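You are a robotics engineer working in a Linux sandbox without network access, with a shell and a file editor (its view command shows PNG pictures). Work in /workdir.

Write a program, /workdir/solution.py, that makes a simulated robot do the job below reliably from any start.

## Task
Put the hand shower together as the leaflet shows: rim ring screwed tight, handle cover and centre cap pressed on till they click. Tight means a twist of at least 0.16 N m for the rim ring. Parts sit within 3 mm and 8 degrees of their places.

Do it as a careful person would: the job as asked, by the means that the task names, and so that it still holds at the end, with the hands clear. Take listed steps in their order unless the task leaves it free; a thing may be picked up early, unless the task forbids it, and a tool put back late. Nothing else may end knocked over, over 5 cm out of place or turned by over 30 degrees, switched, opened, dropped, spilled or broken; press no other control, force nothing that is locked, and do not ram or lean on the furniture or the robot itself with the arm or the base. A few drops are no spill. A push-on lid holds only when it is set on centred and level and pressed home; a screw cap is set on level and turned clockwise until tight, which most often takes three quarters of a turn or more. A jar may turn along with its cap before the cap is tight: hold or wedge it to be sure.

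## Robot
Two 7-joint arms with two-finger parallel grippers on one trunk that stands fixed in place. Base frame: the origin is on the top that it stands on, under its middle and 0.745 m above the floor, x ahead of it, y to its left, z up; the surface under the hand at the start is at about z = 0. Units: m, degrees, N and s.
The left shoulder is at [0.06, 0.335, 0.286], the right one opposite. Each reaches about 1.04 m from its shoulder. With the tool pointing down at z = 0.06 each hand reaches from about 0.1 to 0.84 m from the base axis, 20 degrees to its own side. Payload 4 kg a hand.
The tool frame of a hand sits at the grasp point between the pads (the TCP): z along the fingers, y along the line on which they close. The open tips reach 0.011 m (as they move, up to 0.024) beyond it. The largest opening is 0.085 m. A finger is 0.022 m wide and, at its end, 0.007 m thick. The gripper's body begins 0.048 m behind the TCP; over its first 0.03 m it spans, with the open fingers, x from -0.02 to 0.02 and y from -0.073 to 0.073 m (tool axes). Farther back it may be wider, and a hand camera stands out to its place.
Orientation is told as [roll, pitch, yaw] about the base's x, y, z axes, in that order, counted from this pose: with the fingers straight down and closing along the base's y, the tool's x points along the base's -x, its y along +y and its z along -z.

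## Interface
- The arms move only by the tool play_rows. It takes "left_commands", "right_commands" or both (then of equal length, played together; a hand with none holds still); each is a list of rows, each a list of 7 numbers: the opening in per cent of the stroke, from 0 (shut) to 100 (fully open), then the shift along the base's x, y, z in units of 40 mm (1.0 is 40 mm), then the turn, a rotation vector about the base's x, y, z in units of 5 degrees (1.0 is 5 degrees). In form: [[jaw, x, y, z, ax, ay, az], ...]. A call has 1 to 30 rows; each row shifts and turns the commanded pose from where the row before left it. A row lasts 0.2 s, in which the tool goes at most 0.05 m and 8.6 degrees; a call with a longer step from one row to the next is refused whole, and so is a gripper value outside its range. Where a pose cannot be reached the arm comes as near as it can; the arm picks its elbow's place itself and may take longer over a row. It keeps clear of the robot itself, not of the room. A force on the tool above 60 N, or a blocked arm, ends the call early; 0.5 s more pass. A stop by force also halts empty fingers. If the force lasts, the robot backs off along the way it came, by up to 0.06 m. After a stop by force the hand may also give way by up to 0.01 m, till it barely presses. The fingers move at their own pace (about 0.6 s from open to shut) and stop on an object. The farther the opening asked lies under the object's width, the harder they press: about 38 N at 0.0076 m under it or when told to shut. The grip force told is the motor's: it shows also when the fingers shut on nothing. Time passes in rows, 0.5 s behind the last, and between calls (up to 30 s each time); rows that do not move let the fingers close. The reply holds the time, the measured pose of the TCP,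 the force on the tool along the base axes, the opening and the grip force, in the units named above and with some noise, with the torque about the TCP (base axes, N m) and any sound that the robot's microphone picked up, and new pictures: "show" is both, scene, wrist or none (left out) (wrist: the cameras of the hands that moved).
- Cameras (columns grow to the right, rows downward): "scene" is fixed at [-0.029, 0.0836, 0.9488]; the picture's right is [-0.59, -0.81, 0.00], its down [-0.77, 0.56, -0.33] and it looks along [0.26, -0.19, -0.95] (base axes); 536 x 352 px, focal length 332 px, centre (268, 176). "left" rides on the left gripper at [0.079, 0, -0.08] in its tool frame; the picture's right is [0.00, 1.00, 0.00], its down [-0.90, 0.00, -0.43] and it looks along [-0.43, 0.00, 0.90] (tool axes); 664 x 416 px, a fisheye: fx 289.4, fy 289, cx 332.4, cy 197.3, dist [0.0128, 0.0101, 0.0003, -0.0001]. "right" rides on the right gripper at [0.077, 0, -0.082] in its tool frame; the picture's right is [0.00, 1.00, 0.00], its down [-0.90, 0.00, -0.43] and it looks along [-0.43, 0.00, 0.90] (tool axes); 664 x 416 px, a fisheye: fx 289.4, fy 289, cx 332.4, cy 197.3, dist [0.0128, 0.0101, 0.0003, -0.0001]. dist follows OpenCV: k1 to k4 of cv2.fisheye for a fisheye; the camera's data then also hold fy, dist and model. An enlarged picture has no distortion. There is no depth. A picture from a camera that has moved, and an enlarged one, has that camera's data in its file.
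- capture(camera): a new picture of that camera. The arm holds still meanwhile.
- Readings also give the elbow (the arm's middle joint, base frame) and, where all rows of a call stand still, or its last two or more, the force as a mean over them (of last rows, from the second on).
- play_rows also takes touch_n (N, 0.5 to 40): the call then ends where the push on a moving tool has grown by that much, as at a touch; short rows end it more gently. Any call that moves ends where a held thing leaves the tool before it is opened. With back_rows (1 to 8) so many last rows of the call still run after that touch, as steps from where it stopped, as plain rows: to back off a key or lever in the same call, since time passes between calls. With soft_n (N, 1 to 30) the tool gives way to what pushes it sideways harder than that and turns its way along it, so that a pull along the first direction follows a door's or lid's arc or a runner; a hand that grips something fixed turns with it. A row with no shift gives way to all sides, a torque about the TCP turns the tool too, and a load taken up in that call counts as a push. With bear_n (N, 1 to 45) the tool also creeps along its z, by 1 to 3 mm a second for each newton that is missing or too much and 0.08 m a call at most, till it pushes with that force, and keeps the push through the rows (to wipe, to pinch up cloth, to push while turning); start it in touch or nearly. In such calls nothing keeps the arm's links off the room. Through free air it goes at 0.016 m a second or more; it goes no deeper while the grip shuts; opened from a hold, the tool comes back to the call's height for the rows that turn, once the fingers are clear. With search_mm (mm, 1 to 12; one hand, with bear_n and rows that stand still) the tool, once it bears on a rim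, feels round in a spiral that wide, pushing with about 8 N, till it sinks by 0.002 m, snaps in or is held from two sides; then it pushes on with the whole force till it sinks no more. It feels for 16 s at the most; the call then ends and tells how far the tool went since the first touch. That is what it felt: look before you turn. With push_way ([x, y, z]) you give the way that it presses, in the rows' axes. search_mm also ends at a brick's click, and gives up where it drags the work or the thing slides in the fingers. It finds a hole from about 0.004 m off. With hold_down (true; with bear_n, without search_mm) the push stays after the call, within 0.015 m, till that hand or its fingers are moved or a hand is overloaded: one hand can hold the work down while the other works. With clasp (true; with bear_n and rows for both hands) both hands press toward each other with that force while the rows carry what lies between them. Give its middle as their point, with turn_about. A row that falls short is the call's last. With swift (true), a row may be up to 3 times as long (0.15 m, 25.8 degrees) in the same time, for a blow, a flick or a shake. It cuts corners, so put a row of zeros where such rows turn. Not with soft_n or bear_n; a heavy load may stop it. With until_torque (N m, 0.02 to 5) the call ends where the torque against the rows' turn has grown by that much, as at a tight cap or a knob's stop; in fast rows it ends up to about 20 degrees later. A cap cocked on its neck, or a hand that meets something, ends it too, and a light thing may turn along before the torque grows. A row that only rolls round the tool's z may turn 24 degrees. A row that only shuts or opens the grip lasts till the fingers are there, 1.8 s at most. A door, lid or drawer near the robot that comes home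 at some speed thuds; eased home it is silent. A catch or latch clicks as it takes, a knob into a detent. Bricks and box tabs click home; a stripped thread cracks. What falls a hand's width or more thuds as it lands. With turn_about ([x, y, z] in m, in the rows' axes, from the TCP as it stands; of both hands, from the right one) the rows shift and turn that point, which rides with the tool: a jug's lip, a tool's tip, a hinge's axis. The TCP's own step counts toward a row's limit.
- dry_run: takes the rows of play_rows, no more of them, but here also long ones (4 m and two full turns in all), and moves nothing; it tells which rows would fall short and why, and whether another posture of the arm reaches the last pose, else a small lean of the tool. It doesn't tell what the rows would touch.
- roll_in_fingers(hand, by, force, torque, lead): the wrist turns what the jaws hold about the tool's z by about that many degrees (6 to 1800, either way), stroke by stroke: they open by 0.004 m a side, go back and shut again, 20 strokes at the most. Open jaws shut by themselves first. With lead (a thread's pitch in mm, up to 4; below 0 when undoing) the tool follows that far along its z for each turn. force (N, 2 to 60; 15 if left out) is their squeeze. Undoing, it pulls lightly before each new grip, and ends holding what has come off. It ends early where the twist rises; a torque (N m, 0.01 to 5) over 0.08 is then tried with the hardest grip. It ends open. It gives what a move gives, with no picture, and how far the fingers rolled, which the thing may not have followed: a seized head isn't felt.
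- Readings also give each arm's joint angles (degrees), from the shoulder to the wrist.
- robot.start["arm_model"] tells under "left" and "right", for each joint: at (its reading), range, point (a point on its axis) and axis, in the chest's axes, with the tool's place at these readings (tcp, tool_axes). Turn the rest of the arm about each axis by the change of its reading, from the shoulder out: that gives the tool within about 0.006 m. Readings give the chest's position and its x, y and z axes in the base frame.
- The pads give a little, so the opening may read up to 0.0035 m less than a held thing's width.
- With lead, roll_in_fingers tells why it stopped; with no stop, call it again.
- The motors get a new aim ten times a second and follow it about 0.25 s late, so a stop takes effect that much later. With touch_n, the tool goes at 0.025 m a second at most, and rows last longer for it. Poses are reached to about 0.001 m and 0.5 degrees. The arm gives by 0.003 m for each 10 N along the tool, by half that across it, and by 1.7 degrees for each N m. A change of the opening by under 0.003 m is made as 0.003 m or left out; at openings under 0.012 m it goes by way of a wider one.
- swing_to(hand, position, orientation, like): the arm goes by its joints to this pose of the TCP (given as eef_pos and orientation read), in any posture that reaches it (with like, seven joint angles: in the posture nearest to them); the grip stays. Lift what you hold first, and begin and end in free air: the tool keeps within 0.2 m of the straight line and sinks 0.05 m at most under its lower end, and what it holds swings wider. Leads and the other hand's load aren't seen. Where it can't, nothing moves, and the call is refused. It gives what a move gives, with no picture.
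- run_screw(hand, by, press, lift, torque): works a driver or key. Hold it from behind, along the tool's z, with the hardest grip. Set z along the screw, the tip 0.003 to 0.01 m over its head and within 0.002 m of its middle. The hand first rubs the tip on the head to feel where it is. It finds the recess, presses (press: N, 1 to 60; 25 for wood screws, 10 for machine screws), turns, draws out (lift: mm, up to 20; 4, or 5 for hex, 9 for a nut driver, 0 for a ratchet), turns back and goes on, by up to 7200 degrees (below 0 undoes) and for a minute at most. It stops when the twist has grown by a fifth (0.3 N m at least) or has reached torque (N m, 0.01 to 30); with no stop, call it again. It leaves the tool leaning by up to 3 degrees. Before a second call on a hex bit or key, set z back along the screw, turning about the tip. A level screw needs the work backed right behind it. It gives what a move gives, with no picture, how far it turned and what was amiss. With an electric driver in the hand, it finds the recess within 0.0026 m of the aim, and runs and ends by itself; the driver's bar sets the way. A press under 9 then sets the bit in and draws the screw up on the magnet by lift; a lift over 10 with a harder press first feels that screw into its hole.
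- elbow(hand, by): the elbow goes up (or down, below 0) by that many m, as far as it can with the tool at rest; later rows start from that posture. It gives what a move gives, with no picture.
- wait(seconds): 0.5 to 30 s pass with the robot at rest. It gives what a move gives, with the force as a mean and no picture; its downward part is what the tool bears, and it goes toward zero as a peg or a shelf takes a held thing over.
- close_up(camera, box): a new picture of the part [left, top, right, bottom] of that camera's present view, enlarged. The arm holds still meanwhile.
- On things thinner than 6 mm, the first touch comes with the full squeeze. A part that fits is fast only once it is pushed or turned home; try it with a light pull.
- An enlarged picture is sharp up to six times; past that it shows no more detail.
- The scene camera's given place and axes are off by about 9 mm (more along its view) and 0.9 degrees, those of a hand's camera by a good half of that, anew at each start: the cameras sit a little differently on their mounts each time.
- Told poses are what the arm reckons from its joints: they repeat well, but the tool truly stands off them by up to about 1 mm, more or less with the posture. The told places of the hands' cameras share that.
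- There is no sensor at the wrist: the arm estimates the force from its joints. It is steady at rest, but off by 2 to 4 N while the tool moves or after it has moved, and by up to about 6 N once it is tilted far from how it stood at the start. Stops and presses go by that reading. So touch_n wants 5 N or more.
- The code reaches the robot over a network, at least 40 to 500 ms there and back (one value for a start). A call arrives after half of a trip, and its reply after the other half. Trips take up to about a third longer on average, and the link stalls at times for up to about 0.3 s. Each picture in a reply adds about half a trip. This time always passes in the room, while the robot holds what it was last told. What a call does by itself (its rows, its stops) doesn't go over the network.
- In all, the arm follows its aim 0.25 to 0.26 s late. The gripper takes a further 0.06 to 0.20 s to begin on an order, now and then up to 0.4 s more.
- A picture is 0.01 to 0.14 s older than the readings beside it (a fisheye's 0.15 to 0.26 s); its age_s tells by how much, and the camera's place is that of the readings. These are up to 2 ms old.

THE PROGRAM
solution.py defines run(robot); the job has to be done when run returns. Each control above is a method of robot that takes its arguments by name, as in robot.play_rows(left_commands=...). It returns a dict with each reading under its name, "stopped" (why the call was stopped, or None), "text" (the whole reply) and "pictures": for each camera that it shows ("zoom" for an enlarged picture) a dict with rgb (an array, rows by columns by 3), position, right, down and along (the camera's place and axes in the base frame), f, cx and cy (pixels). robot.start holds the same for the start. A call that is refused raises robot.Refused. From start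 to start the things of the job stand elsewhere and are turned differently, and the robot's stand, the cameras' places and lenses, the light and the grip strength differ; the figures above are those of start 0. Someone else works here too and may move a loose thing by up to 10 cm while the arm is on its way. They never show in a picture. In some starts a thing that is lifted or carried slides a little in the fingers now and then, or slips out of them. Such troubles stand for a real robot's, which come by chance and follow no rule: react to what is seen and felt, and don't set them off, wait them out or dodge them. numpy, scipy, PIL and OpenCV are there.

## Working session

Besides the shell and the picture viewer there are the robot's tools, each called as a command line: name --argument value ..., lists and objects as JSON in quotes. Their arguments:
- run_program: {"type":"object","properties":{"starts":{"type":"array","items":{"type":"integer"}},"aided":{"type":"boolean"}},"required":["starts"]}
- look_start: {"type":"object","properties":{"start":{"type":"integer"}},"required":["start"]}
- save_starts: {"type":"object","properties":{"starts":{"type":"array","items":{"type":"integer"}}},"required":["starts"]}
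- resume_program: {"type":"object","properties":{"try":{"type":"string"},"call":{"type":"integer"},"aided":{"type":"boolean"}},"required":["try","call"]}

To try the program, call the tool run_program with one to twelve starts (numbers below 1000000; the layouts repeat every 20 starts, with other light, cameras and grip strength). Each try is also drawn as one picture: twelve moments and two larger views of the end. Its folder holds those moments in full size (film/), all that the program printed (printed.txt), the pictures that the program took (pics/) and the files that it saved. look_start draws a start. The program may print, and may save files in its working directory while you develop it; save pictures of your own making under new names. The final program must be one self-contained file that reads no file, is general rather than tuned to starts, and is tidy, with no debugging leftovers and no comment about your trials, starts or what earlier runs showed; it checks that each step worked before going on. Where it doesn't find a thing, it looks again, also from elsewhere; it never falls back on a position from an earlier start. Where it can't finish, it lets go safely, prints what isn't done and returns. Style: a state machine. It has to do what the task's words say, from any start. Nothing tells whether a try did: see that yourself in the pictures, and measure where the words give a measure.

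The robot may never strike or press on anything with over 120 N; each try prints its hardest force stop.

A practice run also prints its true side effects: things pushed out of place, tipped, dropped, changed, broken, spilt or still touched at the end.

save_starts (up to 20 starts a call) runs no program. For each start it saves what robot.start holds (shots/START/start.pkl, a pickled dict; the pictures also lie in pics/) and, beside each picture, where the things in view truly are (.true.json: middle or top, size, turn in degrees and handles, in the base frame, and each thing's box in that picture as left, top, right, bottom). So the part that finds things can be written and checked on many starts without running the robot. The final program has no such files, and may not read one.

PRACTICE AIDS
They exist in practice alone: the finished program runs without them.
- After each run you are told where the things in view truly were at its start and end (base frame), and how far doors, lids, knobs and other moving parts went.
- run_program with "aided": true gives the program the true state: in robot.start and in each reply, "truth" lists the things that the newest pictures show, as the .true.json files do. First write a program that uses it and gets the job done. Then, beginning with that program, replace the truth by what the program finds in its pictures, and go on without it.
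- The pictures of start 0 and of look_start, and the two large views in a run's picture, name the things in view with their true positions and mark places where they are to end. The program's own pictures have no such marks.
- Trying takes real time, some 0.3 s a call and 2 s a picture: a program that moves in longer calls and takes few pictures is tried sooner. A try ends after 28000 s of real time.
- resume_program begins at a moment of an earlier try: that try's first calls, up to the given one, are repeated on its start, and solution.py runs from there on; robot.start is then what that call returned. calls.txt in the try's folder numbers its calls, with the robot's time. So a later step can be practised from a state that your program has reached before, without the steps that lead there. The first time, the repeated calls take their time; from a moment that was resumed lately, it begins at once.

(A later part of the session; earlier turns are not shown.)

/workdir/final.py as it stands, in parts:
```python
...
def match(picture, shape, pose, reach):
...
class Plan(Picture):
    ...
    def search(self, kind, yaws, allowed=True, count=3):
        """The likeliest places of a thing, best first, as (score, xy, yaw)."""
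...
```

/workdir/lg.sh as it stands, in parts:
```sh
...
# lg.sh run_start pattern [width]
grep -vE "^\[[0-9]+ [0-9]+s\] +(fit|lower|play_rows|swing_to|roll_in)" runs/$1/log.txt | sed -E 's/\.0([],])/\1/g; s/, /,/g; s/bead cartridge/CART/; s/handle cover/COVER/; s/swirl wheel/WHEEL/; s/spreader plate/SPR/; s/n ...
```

```bash
cd /workdir; cat > t42.py <<'EOF'
import re,glob,numpy as np
for f in sorted(glob.glob('runs/042_*/log.txt')+glob.glob('runs/036_*/log.txt')):
    out=[]; last=None; t0=0
    for l in open(f):
        m=re.match(r'\[\d+ (\d+)s\] (pick|measure_held|find_seat|set_aside|insert) (\w+ \w+) -> (.*?) \|.*?(?:held (\[.*?\]) tilt ([\d.]+))? ?(yaw|TRUE|seat)',l)
        if not m: continue
        k=m[3].split()[-1][:4] if 'plate' not in m[3] else m[3][:4]
        if 'slipped' in m[4]: out.append(f'{k}:DROP@{m[2][:4]}({m[1]}s)')
        elif m[2]=='pick' and m[5]: last=np.array(eval(m[5]))
        elif m[2]=='measure_held' and m[5] and last is not None:
            d=np.array(eval(m[5]))-last
            out.append(f'{k}:{d[2]:.1f}' + ('!' if abs(d[2])>1.2 else ''))
    print(f[5:17],' '.join(out))
EOF
python3 t42.py
```

```text
036_start45/ cart:-0.5 cove:-0.4 whee:-0.3 spre:-0.7 nozz:-0.1 seal:-0.5 ring:0.0 cap:-0.3
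036_start60/ cart:-0.2 cove:-2.2! cove:-0.8 whee:-0.6 spre:-0.1 nozz:-0.6 seal:-0.4 ring:0.1 cap:0.0
036_start63/ cart:-0.6 cove:-0.3 whee:-0.4 whee:DROP@inse(248s) whee:-0.4 spre:-0.5 nozz:0.1 seal:DROP@pick(464s) seal:0.0 ring:0.1 cap:-0.4
036_start65/ cart:-0.7 cove:-2.1! whee:DROP@find(306s) whee:-0.4 spre:-0.6 nozz:-2.1! seal:0.0 ring:0.0 cap:-0.3
036_start66/ cart:-0.3 cove:-0.5 whee:-0.3 spre:-0.4 nozz:-0.8 seal:0.0 ring:0.1 cap:-0.4
036_start69/ cart:-0.6 cove:-0.7 whee:-2.4! spre:-0.6 nozz:-2.1! seal:0.0 ring:-0.1 cap:-0.5
036_start70/ cart:-0.4 cove:-2.1! whee:0.4 spre:-0.4 nozz:-0.5 seal:-0.1 ring:0.1 cap:-0.2
036_start71/ cart:-0.5 cove:-0.8 whee:-0.5 spre:-0.6 nozz:-0.3 seal:0.0 ring:0.0 cap:-0.4
036_start72/ cart:0.0 cove:-0.9 whee:-0.4 spre:-0.3 nozz:0.2 seal:0.0 ring:0.2 cap:0.0
036_start73/ cart:-0.1 cove:-1.0 whee:-0.3 spre:-0.4 nozz:0.2 seal:-0.1 ring:0.2 cap:-0.4
036_start74/ cart:-0.3 cove:-1.0 cove:-5.6! whee:-0.5 spre:-0.2 nozz:0.1 seal:-0.2 ring:-0.2 cap:0.0
036_start76/ cart:0.1 cove:-0.8 whee:-0.3 spre:-0.3 nozz:-0.2 seal:0.0 ring:0.3 cap:-0.2
042_start124 cart:-0.3 cove:-0.2 whee:-0.3 spre:-0.3 nozz:-0.6 seal:-0.2 ring:-0.1 cap:-0.2
042_start125 cart:-0.5 cove:0.1 whee:-0.7 spre:-0.4 nozz:-1.0 seal:-0.1 ring:0.0 cap:0.5
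042_start126 cart:-0.4 cove:0.1 whee:-0.3 spre:-0.3 nozz:-0.1 seal:-0.2 ring:0.3 cap:-0.3
042_start127 cart:-0.1 cove:-0.1 whee:-0.3 spre:-0.2 nozz:-0.7 seal:-0.1 ring:0.0 cap:-0.3
042_start128 cart:-0.2 cove:-0.1 whee:-0.4 spre:-0.4 nozz:-0.1 seal:-0.2 ring:-0.1 cap:-0.2
042_start129 cart:-0.1 cove:0.0 whee:-0.6 spre:-0.6 nozz:-0.5 seal:-0.2 ring:0.1 cap:-0.3
042_start130 cart:-0.3 cove:DROP@find(110s) cove:-0.3 whee:-0.1 spre:-0.1 nozz:0.1 seal:DROP@pick(350s) seal:0.3 ring:0.1 cap:0.2
042_start131 cart:0.0 cove:0.2 whee:-0.4 spre:DROP@find(272s) spre:-0.2 spre:DROP@inse(302s) nozz:0.2 seal:0.0 seal:DROP@inse(433s) seal:0.1 ring:-0.2 cap:-0.2
042_start132 cart:DROP@pick(66s) cart:-0.6 cove:-0.3 whee:DROP@pick(208s) whee:DROP@pick(245s) whee:DROP@pick(308s) whee:-0.3 spre:-0.3 nozz:0.2 seal:0.0 ring:0.2 cap:-0.3
042_start133 cart:-0.4 cove:-0.4 whee:-0.3 spre:-0.4 nozz:0.1 seal:0.2 ring:0.1 cap:-0.3
042_start134 cart:-0.5 cove:-0.2 whee:-0.3 spre:-0.3 nozz:0.1 seal:0.0 ring:0.0 cap:-0.3
042_start135 cart:-0.3 cove:-0.4
```

```bash
cd /workdir; grep -E "swirl|lower|play_rows" runs/042_start132/log.txt | sed -n '/approach swirl/,/insert swirl/p' | sed -E 's/\.0([],])/\1/g; s/, /,/g' | cut -c1-260 | head -60
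```

```text
[103 182s] approach swirl wheel -> PICK | l [186.3,-135.4,114.8] hd -80 gap 85.3 grasp left hd 0 tips 11.8 cost 1.3 TRUE [132,-163,15] tilt 31 yaw 152.0
[110 204s]       lower from [131.5,-162.8,51.8] to 33.7: touch=False at [131.5,-162.9,32.5] tips 12.3
[113 208s] pick swirl wheel -> !! it slipped out of the fingers | l [132,-163.1,104.5] hd 0 gap 35.7  TRUE [135,-162,17] tilt 15 yaw 163.0
[116 212s] recover swirl wheel -> APPROACH | l [131.7,-163.1,105.3] hd 1 gap 9.9  TRUE [125,-162,12] tilt 23 yaw 160.0
[116 212s] approach swirl wheel -> SURVEY | l [131.7,-163.1,105.3] hd 1 gap 9.9 grasp left hd 0 tips 11.8 cost 1.3 TRUE [125,-162,12] tilt 23 yaw 160.0
[118 214s] survey swirl wheel -> APPROACH | l [209.3,-158.8,300.2] hd 0 gap 85.3 {'swirl ': [128,-163],'spread': [254,-13],'nozzle': [351,-62],'rim se': [214,64],'rim ri': [330,-217],'centre': [293,-107]} TRUE [125,-162,12] tilt 23 yaw 160.0
[118 214s]   SURVEY d017 swirl wheel ok got [128,-163] yaw 0 true [125,-162,12] tilt 23 yaw 160.0
[122 221s]   INSPECT d018 swirl wheel ok views 2 got [124.4,-162,11.7] 22 true [125,-162,12] 23 body [37,-114]
[122 221s]       fit approach_swirlw o020 c=[132.8,-164.2,18.5] tilt=74.8 yaw=33.4 sup=0.16
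[122 221s]       fit approach_swirlw o020 c=[129.4,-166.2,16.3] tilt=71.8 yaw=32.6 sup=0.22
[122 221s]       fit approach_swirlw o020 c=[125,-161.9,11.5] tilt=30.3 yaw=-6.8 sup=0.28
[122 221s] approach swirl wheel -> PICK | l [128.1,-162.2,114.5] hd -60 gap 85.3 grasp left hd 350 tips 6.0 cost 20.0 TRUE [125,-162,12] tilt 23 yaw 160.0
[128 241s]     play_rows {'touch_n': 6.0} -> stopped in row 13 (left hand): the force on the tool changed by as much as was asked; the commanded pose now lies on the row's line,as far along as the tool got
[128 241s]       lower from [121.8,-162,52] to 28.0: touch=True at [121.5,-162.4,31.9] tips 11.7
[131 245s]     play_rows {} -> stopped in row 4 (left hand): the held thing left the tool; the commanded pose is now the measured one
[131 245s] pick swirl wheel -> !! it slipped out of the fingers | l [121.5,-160.9,60.5] hd -10 gap 15.9  TRUE [125,-162,12] tilt 23 yaw 166.0
[134 249s] recover swirl wheel -> APPROACH | l [121.4,-161.1,105.7] hd -10 gap 9.9  TRUE [125,-162,12] tilt 23 yaw 166.0
[134 249s] approach swirl wheel -> SURVEY | l [121.4,-161.1,105.7] hd -10 gap 9.9 grasp left hd 350 tips 6.0 cost 20.0 TRUE [125,-162,12] tilt 23 yaw 166.0
[136 251s] survey swirl wheel -> APPROACH | l [208.6,-159.5,300.4] hd 0 gap 85.3 {'swirl ': [127,-162],'spread': [254,-13],'nozzle': [351,-62],'rim se': [214,64],'rim ri': [330,-218],'centre': [293,-107]} TRUE [125,-162,12] tilt 23 yaw 166.0
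[136 251s]   SURVEY d021 swirl wheel ok got [127,-162] yaw 0 true [125,-162,12] tilt 23 yaw 166.0
[140 256s]   INSPECT d022 swirl wheel ok views 2 got [124.5,-161,11] 22 true [125,-162,12] 23 body [37,-114]
[140 256s]       fit approach_swirlw o024 c=[130.6,-162.5,13.7] tilt=43.3 yaw=10.4 sup=0.18
[140 256s]       fit approach_swirlw o024 c=[127.6,-160.2,8.7] tilt=36.4 yaw=-11.3 sup=0.18
[140 256s]       fit approach_swirlw o024 c=[124.6,-160.9,10.6] tilt=22.8 yaw=-2.8 sup=0.64
[140 256s] approach swirl wheel -> PICK | l [115.9,-108.8,115.1] hd -10 gap 85.3 grasp left hd -9 tips 5.3 cost 24.8 TRUE [125,-162,12] tilt 23 yaw 166.0
[147 277s]     play_rows {'touch_n': 6.0} -> stopped in row 13 (left hand): the force on the tool changed by as much as was asked; the commanded pose now lies on the row's line,as far along as the tool got
[147 277s]       lower from [121.6,-161.4,52.1] to 27.2: touch=True at [122.6,-161.4,31.8] tips 11.7
[151 282s] pick swirl wheel -> SET_ASIDE | l [122.2,-161.2,105.1] hd -9 gap 45.5 held [2,0,-22.7] tilt 22.3 yaw 6.3 TRUE [125,-161,84] tilt 23 yaw 166.0
[155 290s]     play_rows {'touch_n': 6.0} -> stopped in row 17 (left hand): the force on the tool changed by as much as was asked; the commanded pose now lies on the row's line,as far along as the tool got
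[155 290s]       lower from [182.1,-51.3,68.6] to 31.0: touch=True at [182.8,-52.9,43.5] tips 21.4 part z 20.8
[157 293s] set_aside swirl wheel -> APPROACH | l [182.3,-51.1,105] hd -75 gap 56.3  TRUE [183,-54,16] tilt 0 yaw 104.0
[159 294s]   INSPECT d025 swirl wheel ok views 1 got [182.9,-54,16] 0 true [183,-54,16] 0 body [-71,-56]
[159 294s]       fit approach_swirlw o026 c=[182.9,-54,16] tilt=0.0 yaw=-68.6 sup=0.83
[159 294s] approach swirl wheel -> PICK | l [183.3,-55,104.9] hd -70 gap 85.3 grasp left hd 290 tips 14.8 cost 0.0 TRUE [183,-54,16] tilt 0 yaw 104.0
[166 304s]       lower from [183.1,-53.8,52.5] to 36.8: touch=False at [183,-53.9,37.5] tips 17.3
[169 308s]     play_rows {} -> stopped in row 3 (left hand): the held thing left the tool; the commanded pose is now the measured one
[169 308s] pick swirl wheel -> !! it slipped out of the fingers | l [183,-53.9,102.5] hd -70 gap 17.1  TRUE [184,-55,16] tilt 0 yaw 114.0
[172 311s] recover swirl wheel -> APPROACH | l [182.8,-53.4,105] hd -70 gap 9.9  TRUE [184,-55,16] tilt 0 yaw 114.0
[172 311s] approach swirl wheel -> SURVEY | l [182.8,-53.4,105] hd -70 gap 9.9 grasp left hd 290 tips 14.8 cost 0.0 TRUE [184,-55,16] tilt 0 yaw 114.0
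[174 314s] survey swirl wheel -> APPROACH | l [208.7,-159.8,300.4] hd 0 gap 85.3 {'swirl ': [184,-55],'spread': [254,-13],'nozzle': [351,-62],'rim se': [214,65],'rim ri': [330,-217],'centre': [293,-106]} TRUE [184,-55,16] tilt 0 yaw 114.0
[174 314s]   SURVEY d027 swirl wheel ok got [184,-55] yaw 0 true [184,-55,16] tilt 0 yaw 114.0
[176 318s]   INSPECT d028 swirl wheel ok views 1 got [183.2,-54.5,16] 0 true [184,-55,16] 0 body [-70,-55]
[176 318s]       fit approach_swirlw o029 c=[183.2,-54.5,16] tilt=0.0 yaw=0.0 sup=0.83
[176 318s] approach swirl wheel -> PICK | l [183.5,-55.4,104.9] hd -50 gap 85.3 grasp left hd 300 tips 14.8 cost 0.1 TRUE [184,-55,16] tilt 0 yaw 114.0
[183 327s]       lower from [183.4,-55.3,52.3] to 36.8: touch=False at [183.5,-54.8,37.1] tips 16.9
[186 331s] pick swirl wheel -> ALIGN | l [183.5,-55.3,105.2] hd -60 gap 45.5 held [-0.2,0,-21.3] tilt 0.0 yaw 0.0 TRUE [184,-55,84] tilt 0 yaw 114.0
[188 332s]       fit find_seat_swirlw o030 c=[239.9,-124.4,44] tilt=0.0 yaw=-89.7 sup=0.88
[188 332s] find_seat swirl wheel -> None | l [198.4,-68.2,105] hd -54 gap 45.5 seat [239.9,-124.4,22] TRUE [199,-68,84] tilt 0 yaw 120.0
[189 332s]       fit measure_held_swirlw o031 c=[197.7,-66.5,82.8] tilt=1.5 yaw=-53.8 sup=0.82
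[189 332s]       fit measure_held_swirlw o031 c=[198,-66.8,83.4] tilt=0.0 yaw=-53.8 sup=0.76
[189 332s] measure_held swirl wheel -> True | l [198.4,-68.2,105] hd -54 gap 45.5 held [-1.4,0.5,-21.6] tilt 0.2 yaw -0.0 TRUE [199,-68,84] tilt 0 yaw 120.0
[196 341s]     play_rows {'touch_n': 6.0} -> stopped in row 8 (left hand): the force on the tool changed by as much as was asked; the commanded pose now lies on the row's line,as far along as the tool got
[196 341s]       lower from [240,-126.2,83.3] to 53.1: touch=True at [240,-126.4,77.1] tips 55.1 part z 55.5
[197 344s]     play_rows {'bear_n': 10,'search_mm': 3.0} -> the left tool went since the first touch: [0.0001,0.0008,-0.0114] | stopped in row 3 (left hand): it sank and bears again,or is held from two sides; the commanded pose is now the measured one
[199 346s] insert swirl wheel -> CHECK | l [239.7,-125.6,105.3] hd -54 gap 55.7  TRUE [240,-125,22] tilt 0 yaw 124.0
```

```bash
cd /workdir; cat > t43.py <<'EOF'
import re,glob,numpy as np
for f in sorted(glob.glob('runs/04[234]_*/log.txt')+glob.glob('runs/03[3-6]_*/log.txt')):
    last=None; low=None
    for l in open(f):
        m=re.match(r'\[\d+ (\d+)s\] approach (swirl wheel|spreader plate|nozzle plate|rim ring) -> PICK.*tips (\S+) cost (\S+) TRUE (\[.*?\]) tilt (\d+)',l)
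        if m: last=m
        x=re.search(r'lower from.*touch=(\w+).*tips (\S+)',l)
        if x: low=x
        m=re.match(r'\[\d+ (\d+)s\] pick (\w+ \w+) -> (.*?) \|',l)
        if m and last and last[2]==m[2] and 8<min(int(last[6]),180-int(last[6]))<40 and eval(last[5])[2]<19:
            print(f[5:17],m[2][:6],'z',eval(last[5])[2],'tilt',last[6],'want',last[3],'cost',last[4],'got',low[2].strip(),low[1],m[3][:30])
EOF
python3 t43.py | sort -k4,4n
```

```text
033_start43/ swirl  z 11.0 tilt 21 want 3.3 cost 7.0 got 11.8 True !! the fingers did not close o
033_start49/ swirl  z 11.0 tilt 20 want 2.6 cost 7.2 got 11.7 True !! the fingers did not close o
036_start63/ swirl  z 11.0 tilt 21 want 2.6 cost 6.7 got 11.4 True !! the fingers did not close o
036_start69/ swirl  z 11.0 tilt 20 want 2.5 cost 7.2 got 10.0 True !! the fingers did not close o
042_start129 swirl  z 11.0 tilt 20 want 4.0 cost 32.0 got 12.4 True !! the fingers did not close o
042_start132 swirl  z 12.0 tilt 23 want 5.3 cost 24.8 got 11.7 True SET_ASIDE
042_start132 swirl  z 12.0 tilt 23 want 6.0 cost 20.0 got 11.7 True !! it slipped out of the finge
033_start42/ swirl  z 13.0 tilt 24 want 9.0 cost 0.1 got 11.7 False SET_ASIDE
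036_start60/ swirl  z 13.0 tilt 25 want 5.3 cost 4.4 got 11.1 True SET_ASIDE
033_start40/ swirl  z 14.0 tilt 27 want 5.1 cost 4.7 got 11.6 True SET_ASIDE
033_start42/ spread z 14.0 tilt 28 want 8.8 cost 7.5 got 11.7 False SET_ASIDE
042_start124 swirl  z 14.0 tilt 28 want 8.3 cost 1.5 got 9.7 False SET_ASIDE
042_start135 swirl  z 14.0 tilt 28 want 9.5 cost 4.8 got 11.7 False !! the fingers did not close o
033_start40/ swirl  z 15.0 tilt 33 want 17.6 cost 9.1 got 20.2 False !! the fingers did not close o
033_start52/ swirl  z 15.0 tilt 31 want 11.9 cost 1.0 got 13.5 False SET_ASIDE
036_start45/ swirl  z 15.0 tilt 33 want 11.8 cost 1.2 got 13.3 False !! the fingers did not close o
036_start60/ swirl  z 15.0 tilt 31 want 18.1 cost 9.2 got 19.9 False !! the fingers did not close o
036_start65/ swirl  z 15.0 tilt 33 want 11.3 cost 1.2 got 13.2 False SET_ASIDE
036_start72/ swirl  z 15.0 tilt 31 want 12.4 cost 1.3 got 14.6 False SET_ASIDE
042_start125 swirl  z 15.0 tilt 34 want 12.4 cost 1.2 got 14.0 False SET_ASIDE
042_start128 swirl  z 15.0 tilt 32 want 12.6 cost 1.7 got 13.6 False SET_ASIDE
042_start132 swirl  z 15.0 tilt 31 want 11.8 cost 1.3 got 12.3 False !! it slipped out of the finge
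```

```bash
cd /workdir && ls && wc -l src/*.py && cat build.sh && cat ed.py
```

```text
__pycache__
build.sh
cal.pkl
collect_old.py
dev.py
ds.py
e.py
e1.py
ed.py
exp
exp.sh
final.py
flip037.py
lg.sh
lg2.sh
lib0.py
m1.py
mont.py
op.py
pics
rl.py
runs
shots
solution.py
src
src_032
src_036
src_041
src_044
start0
t1.py
t10.py
t11.py
t12.py
t13.py
t14.py
t15.py
t16.py
t17.py
t18.py
t19.py
t2.py
t20.py
t21.py
t22.py
t23.py
t24.py
t25.py
t26.py
t27.py
t28.py
t29.py
t3.py
t30.py
t31.py
t32.py
t33.py
t34.py
t35.py
t36.py
t37.py
t38.py
t39.py
t4.py
t40.py
t41.py
t42.py
t43.py
t5.py
t6.py
t7.py
t8.py
t9.py
tab.py
v
x1.npy
   46 src/10_core.py
  102 src/20_picture.py
  237 src/30_fit.py
  243 src/40_things.py
  205 src/50_hand.py
  211 src/60_plan.py
  686 src/70_job.py
  227 src/90_dev.py
 1957 total
#!/bin/sh
# ./build.sh [final | "DROPS=2; ASSIST=True"]
cd /workdir
cat src/[1-7]0_*.py > final.py
if [ "$1" = final ]; then cp final.py solution.py; else cat final.py src/90_dev.py | sed "s/^#MODE/$1/" > solution.py; fi
python3 -m py_compile solution.py && wc -l solution.py
def sub(p,a,b,n=1):
    s=open(p).read(); assert s.count(a)>=1,(p,a); assert n!=1 or s.count(a)==1,(p,a,s.count(a)); open(p,'w').write(s.replace(a,b))
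def between(p,a,b,new):
    s=open(p).read(); i=s.index(a); j=s.index(b,i) if b else len(s); open(p,'w').write(s[:i]+new+s[j:])
C,I,F,T,H,P,J,D=['/workdir/src/'+n+'.py' for n in '10_core 20_picture 30_fit 40_things 50_hand 60_plan 70_job 90_dev'.split()]
```

```bash
cd /workdir && cat src/60_plan.py
```

```text
# ---------------------------------------------------------------- choosing grasps

LEVEL = 4.0     # a part that slopes more than this is laid flat before it is put in
STEEP = 50.0    # and one that slopes more than this is turned upright on the way
FORWARD = 25.0  # how far the hand can lean toward its camera


def stones(pose, start, end, radius, top):
    """Upright round obstacles as rows of (x, y, radius, top), along a line (mm) in the pose's frame."""
    count = 1 + int(np.hypot(*np.subtract(end, start)) / max(radius / 2, 4))
    return [(*pose.xy(*place), radius * MM, top * MM) for place in np.linspace(start, end, count)]


def fixtures(board, ringed, stand):
    """The body with its pegs, the seal's stand, the cradle, the board's edge, the leaflet and the robot's columns."""
    body = Pose.flat(board.xy(*CUP_ON_BOARD), 0.0, board.yaw)
    posts = [(body, (0, 0), 30.3, 50 if ringed else 36), (body, (0, 0), 27.2, 46), (body, (0, 0), 4.5, 55)]
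    posts += [(board, STAND_ON_BOARD, 28.7, 22)] * stand
    posts += [(body, (u, side * v), 4.5, 29) for u, v in ((-21.5, 28), (21.5, 28), (143, 19)) for side in (-1, 1)]
    posts += [(board, (u, v), 3, 20) for u in (181, 248.6) for v in (54.5, 75.5)]
    posts += [(Pose.flat((0.0, 0.0), 0.0), place, 55, 1000) for place in ((0, 0), (60, 335), (60, -335))]
    found = [stone for pose, place, radius, top in posts for stone in stones(pose, place, place, radius, top)]
    found += stones(body, (30, 0), (140, 0), 14, 37)
    for side in (-1, 1):
        found += stones(board, (-280, 115 * side), (280, 115 * side), 10, 12)
        found += stones(board, (280 * side, -115), (280 * side, 115), 10, 12)
    for height in range(20, 280, 30):
        found += stones(board, (-215, 162 + height / 2), (215, 162 + height / 2), 25, height + 15)
    return found


def half_height(kind, turn):
    """How far a part that is turned like this reaches above and below its middle."""
    x, y, z = np.abs(turn.as_matrix()[2]) * kind.size * MM / 2
    return z + (x + y if kind.long else np.hypot(x, y))


def footprint(kind, pose):
    length, width, _ = kind.size
    half = (length - width) / 2
    return stones(pose, (-half, 0), (half, 0), width / 2 + 2 * kind.long, (pose.centre[2] + half_height(kind, pose.turn)) / MM)


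def room_at(points, obstacles):
    """The least level distance from any of the points to an obstacle that rises above it."""
    distances = cdist(points[:, :2], obstacles[:, :2]) - obstacles[:, 2]
    return distances[points[:, 2:] < obstacles[:, 3]].min(initial=np.inf)


@lru_cache(maxsize=None)
def hand_points(inner, outer):
    """Points under the fingers, the gripper's body, its camera and the wrist, counted from the fingertips."""
    tiers = [(-11, 11, inner, outer + 7, 0), (-12, 12, inner, outer + 15, 7), (-20, 20, inner, outer + 33, 27),
             (-20, 20, 0, 73, 66), (0, 105, 0, 40, 73), (-40, 40, 0, 50, 100)]
    tiers += [(-50, 50, 0, 50, height) for height in range(150, 400, 60)]
    points = []
    for back, front, near, far, height in tiers:
        xs, ys = (np.linspace(a, b, 2 + int((b - a) / (6 + height / 5))) for a, b in ((back, front), (near, far)))
        points += [(x, side * y, height) for x, y, side in product(xs, ys, (-1, 1))]
    return np.array(points) * MM


@dataclass
class Grasp:
    """Where the fingertips go, and how the hand stands."""
    xy: np.ndarray
    heading: float
    tips: float
    width: float
    cost: float = 0.0
    lean: tuple = UPRIGHT
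    hand: Hand = None

    @property
    def opening(self):
        return self.width + (6.5 if self.lean[0] else 11.5 if self.width < 10 * MM else 9) * MM

    @property
    def frame(self):
        return Pose(at(self.xy, self.tips), about_z(self.heading, self.lean))

    @property
    def place(self):
        """Where the TCP goes."""
        return self.frame.carry(np.array([0.0, 0.0, tip_length(self.width)]))

    def crowding(self, obstacles):
        points = hand_points(round(self.width / 2 / MM + 1.5), round(self.opening / 2 / MM))
        return crowding(room_at(self.frame.carry(points), obstacles))

    def strain(self, hand):
        wrist = self.frame.carry(np.array([0.0, 0.0, WRIST]))
        if self.lean == UPRIGHT or hand.span(self.place) < REACH[0]:
            return strain(hand, self.place, self.heading)
        return strain(hand, wrist, self.heading, 0.64) + (hand.roll(wrist, self.heading) / 45) ** 2


def wall_grasps(pose, on_stand):
    """The ways to pinch the seal's wall: high up if it slopes, and leaning where the stand's spigot fills it."""
    found, top = [], pose.centre[2] + SEAL_WALL_RADIUS * np.sin(np.radians(pose.tilt))
    for angle, side in product(range(0, 360, 15), (-1, 1)):
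        wall = pose.carry(at(SEAL_WALL_RADIUS * way(angle), 0.0))
        along = pose.turn.apply(at(way(angle - 90 * side), 0.0))
        grasp = Grasp(wall[:2], bearing(along), max(wall[2] - SEAL.depth * MM, STAND_TOP * on_stand), SEAL_WALL)
        if pose.tilt > LEVEL:
            grasp.cost = (top - wall[2]) / MM / (0.3 if on_stand else 3.0) + (along[2] / 0.3) ** 2
        elif on_stand:
            grasp.xy = wall[:2] - 0.9 * MM * way(bearing(wall - pose.centre))
            grasp.tips, grasp.lean = STAND_TOP - 2 * MM, (-35.0 * side, 0.0)
        found.append(grasp)
    return found


def long_grasps(kind, pose):
    """The ways to take a long part across its length: near its middle, or near its front end to turn it over."""
    axis = pose.turn.apply([MM, 0.0, 0.0])
    across = np.abs(pose.turn.inv().apply(at(way(pose.yaw + 90), 0.0))) @ kind.size * MM
    width = kind.size[1] * MM if kind is CARTRIDGE else across
    best = 28 * (pose.tilt > 135)
    return [Grasp(pose.centre[:2] + side * shift * axis[:2], pose.yaw + 90 - 90 * side,
                  pose.centre[2] + side * shift * axis[2] + (higher - kind.depth) * MM, width, ((shift - best) / 10) ** 2 + higher)
            for side, shift, higher in product((1, -1), range(-28, 29, 7), (0, 2.5 if kind is CARTRIDGE else 5.8))]


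def end_grasps(pose):
    """The ways to take the cartridge by its flat ends, for where it has rolled up against something."""
    return [Grasp(pose.centre[:2] + shift * MM * way(pose.yaw + 90), pose.yaw + turn, pose.centre[2] + higher * MM,
                  CARTRIDGE.size[0] * MM, 20 + higher + abs(shift) / 2)
            for turn, shift, higher in product((90, -90), (-4, 0, 4), (-4, 4))]


def round_grasps(kind, pose):
    """The ways to take a round part across a diameter that is about level; a steep one, also higher up."""
    radius, thickness, tilt, slant = kind.size[0] * MM / 2, kind.size[2] * MM, np.radians(pose.tilt), pose.slant
    downhill = bearing(pose.up) if slant > LEVEL else 0.0
    uphill = at(-np.cos(tilt) * way(downhill), np.sin(tilt))
    found = []
    for skew, share in product(range(0, 360, 10), (0.0, 0.25, 0.5) if slant > 30 else (0.0,)):
        slope = np.arcsin(np.sin(tilt) * abs(np.sin(np.radians(skew))))
        if slope < np.radians(22):
            place = pose.centre + (share * radius - 3 * MM * (10 < slant <= 30)) * uphill
            low = place[2] - radius * np.sin(slope)
            width = 2 * radius * np.cos(slope) * np.sqrt(1 - (0.6 * share) ** 2) + thickness * np.sin(slope) / 2
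            above = low + thickness / 2 * abs(np.cos(tilt)) - BOARD_TOP
            cost = (np.degrees(slope) / 5) ** 2 + (16 if slant > STEEP else 30) * share + (slant > 10) * max(4 - above / MM, 0.0) ** 2
            found.append(Grasp(place[:2], downhill + skew, low - max(kind.depth, 3.0 * (slant > 10)) * MM, width, cost))
    if thickness > 10 * MM and slant <= 30:
        found += [replace(grasp, tips=grasp.tips + 5.8 * MM, cost=grasp.cost + 6) for grasp in found]
    return found


def overhang(up):
    """How far a part's top has tipped toward the hand's camera, from -120 to 240."""
    return (bearing((up[2], up[0])) + 120.0) % 360.0 - 120.0


def turning(kind, pose, grasp):
    """The grasp as it suits a steep part: with room for the hand to tip back, and leaning forward if it has far to go."""
    up = about_z(grasp.heading).inv().apply(pose.up)
    if abs(up[1]) > 0.7:
        return grasp
    if overhang(up) < 110:
        return replace(grasp, cost=grasp.cost + 40 * (overhang(up) < 0))
    back = 5 * MM * (kind.size[2] < 10)
    return replace(grasp, xy=grasp.xy - back * way(grasp.heading), tips=grasp.tips + 2.6 * MM, lean=(0.0, FORWARD),
                   cost=grasp.cost + 40 * (overhang(up) > 186))


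def grasps(kind, pose, on_stand):
    if kind is SEAL:
        return wall_grasps(pose, on_stand)
    found = (long_grasps if kind.long else round_grasps)(kind, pose)
    if kind is CARTRIDGE:
        return found + end_grasps(pose) * (pose.tilt <= LEVEL)
    return [turning(kind, pose, grasp) for grasp in found] if pose.tilt > STEEP else found


def dip(lean, gap):
    """How far the fingertips have to stay above the board for the rest of the hand to be clear of it."""
    points = hand_points(0, round(gap / 2 / MM))
    return (0.08 * points[:, 2] - about_z(0.0, lean).apply(points)[:, 2]).max() + MM


def righting(kind, held, gap):
    """The hand's lean at which a part that it holds like this settles upright.

    Where the board leaves no room for that, a thick disc is stood on its edge, to be turned on from there.
    """
    if abs(held.up[1]) > max(abs(held.up[0]), 0.7):
        return float(np.copysign(45.0, held.up[1])), 0.0
    slope = overhang(held.up)
    for pitch in np.arange(np.clip(np.copysign(25.0, slope) - slope, -85.0, FORWARD), FORWARD + 1):
        turn = about_z(0.0, (0.0, pitch))
        below = half_height(kind, turn * held.turn) - turn.apply(held.centre + [0.0, 0.0, tip_length(gap)])[2]
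        if pitch > -45 or dip((0.0, pitch), gap) - below < 12 * MM:
            return 0.0, float(90.0 - slope if kind in (NOZZLE, RING) and 66 < slope + pitch < 90 else pitch)


def strain(hand, xy, heading, easy=0.68):
    """How awkward a pose is for the arm; infinite where it is out of reach."""
    span, roll = hand.span(xy), abs(hand.roll(xy, heading))
    if not REACH[0] <= span <= REACH[1] or roll > 160:
        return np.inf
    cramped = max(0.27 - span, span - easy, np.linalg.norm(hand.aloof(xy) - xy[:2]))
    return (cramped / 0.015) ** 2 + (roll / 90) ** 2 + (max(roll - 120, 0.0) / 10) ** 2


def crowding(room):
    return (max(7 * MM - room, 0.0) / (2 * MM)) ** 2 + (30.0 if room < 0 else 0.0)
```

```bash
cd /workdir && cat src/50_hand.py
```

```text
# ---------------------------------------------------------------- the hands

STROKE = 85.3 * MM
REACH = (0.243, 0.715)
ELBOW_ROOM = 0.172
WRIST = 0.334       # from the fingertips to the wrist
HIGH_Z = 0.36
TRAVEL_Z = 0.105
CLEAR_Z = 0.07
TOUCH = 6.0         # N
TIGHT = 0.4         # N m
PITCH = 2.0         # mm


def tip_length(gap):
    """How far the fingertips reach beyond the TCP at this opening."""
    return np.sqrt(0.0571 ** 2 - (gap / 2 - 0.0049) ** 2) - 0.0322


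class Hand:
    """One arm with the tool pointing down, or leaning. Its `tool` frame has x toward the camera and z up."""

    def __init__(self, robot, side):
        self.robot, self.side = robot, side
        self.sign = 1.0 if side == 'left' else -1.0
        self.shoulder = np.array([0.06, 0.335 * self.sign])
        self.jaw, self.lean = 100.0, UPRIGHT
        self.snapped = False
        self.parked = False
        self.mount, self.tint = None, None
        self.read(robot.start)
        self.resync()
        self.lens = Picture(robot.start['pictures'][side])
        self.eye = self.tool.local(self.lens.place)
        self.eye_axes = self.tool.turn.inv().as_matrix() @ self.lens.axes

    def read(self, reply):
        self.text = reply['text']
        self.place = np.array(reply[self.side + '_eef_pos'], float)
        told = Rotation.from_euler('xyz', reply[self.side + '_orientation'], degrees=True)
        self.turn = told * about_z(180.0)
        self.tool = Pose(self.place, self.turn)
        self.push = reply[self.side + '_contact_force'][2]
        self.gap = reply[self.side + '_finger_gap']
        self.snapped = self.snapped or bool(re.search(r'heard:.*(snap|click)', self.text))

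    def resync(self):
        self.aim, self.aim_turn = self.place.copy(), self.turn

    def refresh(self):
        """Reads the arm anew, as it may have moved in a call that failed."""
        self.read(self.robot.wait(seconds=0.5))
        self.resync()

    def trim(self):
        """In free air, takes the measured height for the commanded one: stops at a touch let the two drift apart."""
        if abs(self.place[2] - self.aim[2]) > MM:
            self.aim[2] = self.place[2]

    @property
    def heading(self):
        return self.tool.yaw

    @property
    def tips(self):
        return self.place[2] - tip_length(self.gap)

    def span(self, xy):
        return float(np.linalg.norm(xy[:2] - self.shoulder))

    def azimuth(self, xy):
        return bearing(xy[:2] - self.shoulder)

    def roll(self, xy, heading):
        """The wrist's turn from its middle, where the camera points away from the shoulder."""
        return wrap(heading - self.azimuth(xy))

    def within(self, xy, near=REACH[0], far=REACH[1]):
        """The nearest place that lies in this band around the shoulder."""
        return self.shoulder + np.clip(self.span(xy), near, far) * way(self.azimuth(xy))

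    def aloof(self, xy):
        """The nearest place where the hand can turn without meeting the other arm."""
        other = self.shoulder * [1.0, -1.0]
        return other + max(np.linalg.norm(xy[:2] - other), ELBOW_ROOM) * way(bearing(xy[:2] - other))

    def play(self, poses, **options):
        """Runs through (place, turn) poses, one a row. Returns why it ended early, or None.

        From a pose that is out of reach it backs off a little the way it came.
        """
        trail = [(self.aim.copy(), self.aim_turn)] + poses
        for first in range(0, len(poses), 30):
            start, rows = self.aim.copy(), []
            for place, turn in poses[first:first + 30]:
                spin = (turn * self.aim_turn.inv()).as_rotvec(degrees=True)
                rows.append([float(x) for x in (self.jaw, *((place - self.aim) / 0.04), *(spin / 5.0))])
                self.aim, self.aim_turn = np.array(place, float), turn
            reply = self.robot.play_rows(**{self.side + '_commands': rows}, **options)
            self.read(reply)
            line, short = self.aim - start, re.search(r'out of reach.*?row (\d+)', self.text)
            if "lies on the row's line" in self.text and np.linalg.norm(line) > 0:
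                line /= np.linalg.norm(line)
                self.aim = start + line * ((self.place - start) @ line)
                return reply['stopped']
            if reply['stopped'] or short:
                self.resync()
                if not reply['stopped']:
                    self.play(trail[:first + int(short.group(1))][::-1][:min(3, len(poses) - 1)])
                return reply['stopped'] or 'out of reach'
        return None

    def move(self, xy=None, z=None, heading=None, gap=None, lean=None, step=0.035, rest=0, **options):
        """A straight move that bends round the shoulders; the wrist turns the way that keeps it off its limit."""
        goal = at(self.aim if xy is None else xy, self.aim[2] if z is None else z)
        if gap is not None:
            self.jaw = float(np.clip(100.0 * gap / STROKE, 0.0, 100.0))
        if lean is not None:
            self.lean = lean
        angles = self.aim_turn.as_euler('ZYX', degrees=True)
        now, leaning = angles[0], angles[:0:-1]
        swing, tip = 0.0, self.lean - leaning
        if heading is not None:
            swing = (wrap(self.azimuth(goal) - self.azimuth(self.aim))
                     + self.roll(goal, heading) - self.roll(self.aim, now))
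        nearest = min(self.span(self.aim), self.span(goal), REACH[0] + 0.02)
        route = [(*self.aim, 0.0)]
        for share in np.linspace(0.0, 1.0, 60):
            place = self.aim + (goal - self.aim) * share
            bent = self.within(place, nearest, np.inf)
            route.append((*(bent if heading is None else self.aloof(bent)), place[2], share))
        route = np.array(route + [(*goal, 1.0)])
        legs = np.diff(route, axis=0)
        rows = np.maximum(np.linalg.norm(legs[:, :3], axis=1) / step, legs[:, 3] * (abs(swing) + np.abs(tip).sum()) / 8.3)
        marks = np.cumsum(np.append(0.0, rows + 1e-9))
        stops = interp1d(marks, route, axis=0)(np.linspace(0.0, marks[-1], 1 + int(max(1, np.ceil(marks[-1] - 1e-3))))[1:])
        poses = [(stop[:3], about_z(now + swing * stop[3], leaning + tip * stop[3])) for stop in stops]
        return self.play(poses + poses[-1:] * rest, **options)

    def arrive(self, xy, z):
        """A short move, repeated with the remaining miss added until the hand is over the place."""
        stop = self.move(xy, z, step=0.012, rest=1)
        for _ in range(4):
            miss = xy - self.place[:2]
            if stop or (np.linalg.norm(miss) < 0.25 * MM and abs(z - self.place[2]) <= MM):
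                break
            self.trim()
            stop = self.move(self.aim[:2] + miss, z, rest=1)
        return stop

    def lower(self, z, step=1.5 * MM, force=TOUCH):
        """Goes down to this height, or till it touches. Returns whether it touched."""
        return bool(self.move(z=z, step=step, touch_n=force))

    def grip(self, gap):
        return self.move(gap=gap, rest=3)

    def screw(self, degrees):
        """Turns what lies between the fingers along the ring's thread. Returns how far they rolled."""
        self.read(self.robot.roll_in_fingers(hand=self.side, by=degrees, force=25.0, torque=TIGHT * (1 + (degrees < 0)),
                                             lead=float(np.copysign(PITCH, degrees))))
        self.resync()
        self.jaw = min(100.0, 100.0 * self.gap / STROKE) * (degrees > 0)
        return abs(float(re.search(r'fingers rolled: (-?[\d.]+)', self.text).group(1)))

    def swing(self, xy, heading):
        """Goes by the joints to a high pose, with the elbow up and in the arm's own plane."""
        span, rise, upper, fore = self.span(xy), HIGH_Z + 0.0235, 0.4208, 0.3143
        far = np.hypot(span, rise)
        elbow = np.degrees(np.arccos(np.clip((far ** 2 - upper ** 2 - fore ** 2) / (2 * upper * fore), -1, 1)))
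        lean = np.degrees(np.arctan2(span, rise)
                          - np.arccos(np.clip((far ** 2 + upper ** 2 - fore ** 2) / (2 * upper * far), -1, 1)))
        like = (-self.sign * self.azimuth(xy), lean, 0.0, elbow, 0.0, 180.0 - lean - elbow,
                -self.sign * self.roll(xy, heading))
        self.read(self.robot.swing_to(hand=self.side, position=[float(x) for x in at(xy, HIGH_Z)],
                                      orientation=[0.0, 0.0, float(wrap(heading + 180.0))],
                                      like=[float(q) for q in like]))
        self.aim, self.aim_turn, self.lean = at(xy, HIGH_Z), about_z(heading), UPRIGHT
        if np.linalg.norm(self.place - self.aim) > 4 * MM:
            self.resync()
        self.parked = False

    def park(self):
        if not self.parked:
            self.move(self.within(self.aim, far=0.6), HIGH_Z)
            outward = 50.0 * self.sign
            self.swing(self.shoulder + 0.32 * way(outward), outward)
            self.parked = True

    def view(self, centre=None, radius=None):
        """A picture of the whole view, or an enlarged one of a ball in the room."""
        if centre is None:
            return Picture(self.robot.capture(camera=self.side)['pictures'][self.side], self.mount, self.tint)
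        lens = self.lens
        lens.told_place, lens.told_axes = self.tool.carry(self.eye), self.turn.as_matrix() @ self.eye_axes
        lens.correct(self.mount)
        middle = lens.project(centre)
        half = max(lens.f * np.arctan(radius / np.linalg.norm(centre - lens.place)), 40.0)
        size = np.array(lens.rgb.shape[1::-1])
        low = np.clip(middle - half, 0, size - 60)
        high = np.clip(middle + half, low + 60, size)
        reply = self.robot.close_up(camera=self.side, box=[int(x) for x in (*low, *high)])
        return Picture(reply['pictures']['zoom'], self.mount, self.tint)
```

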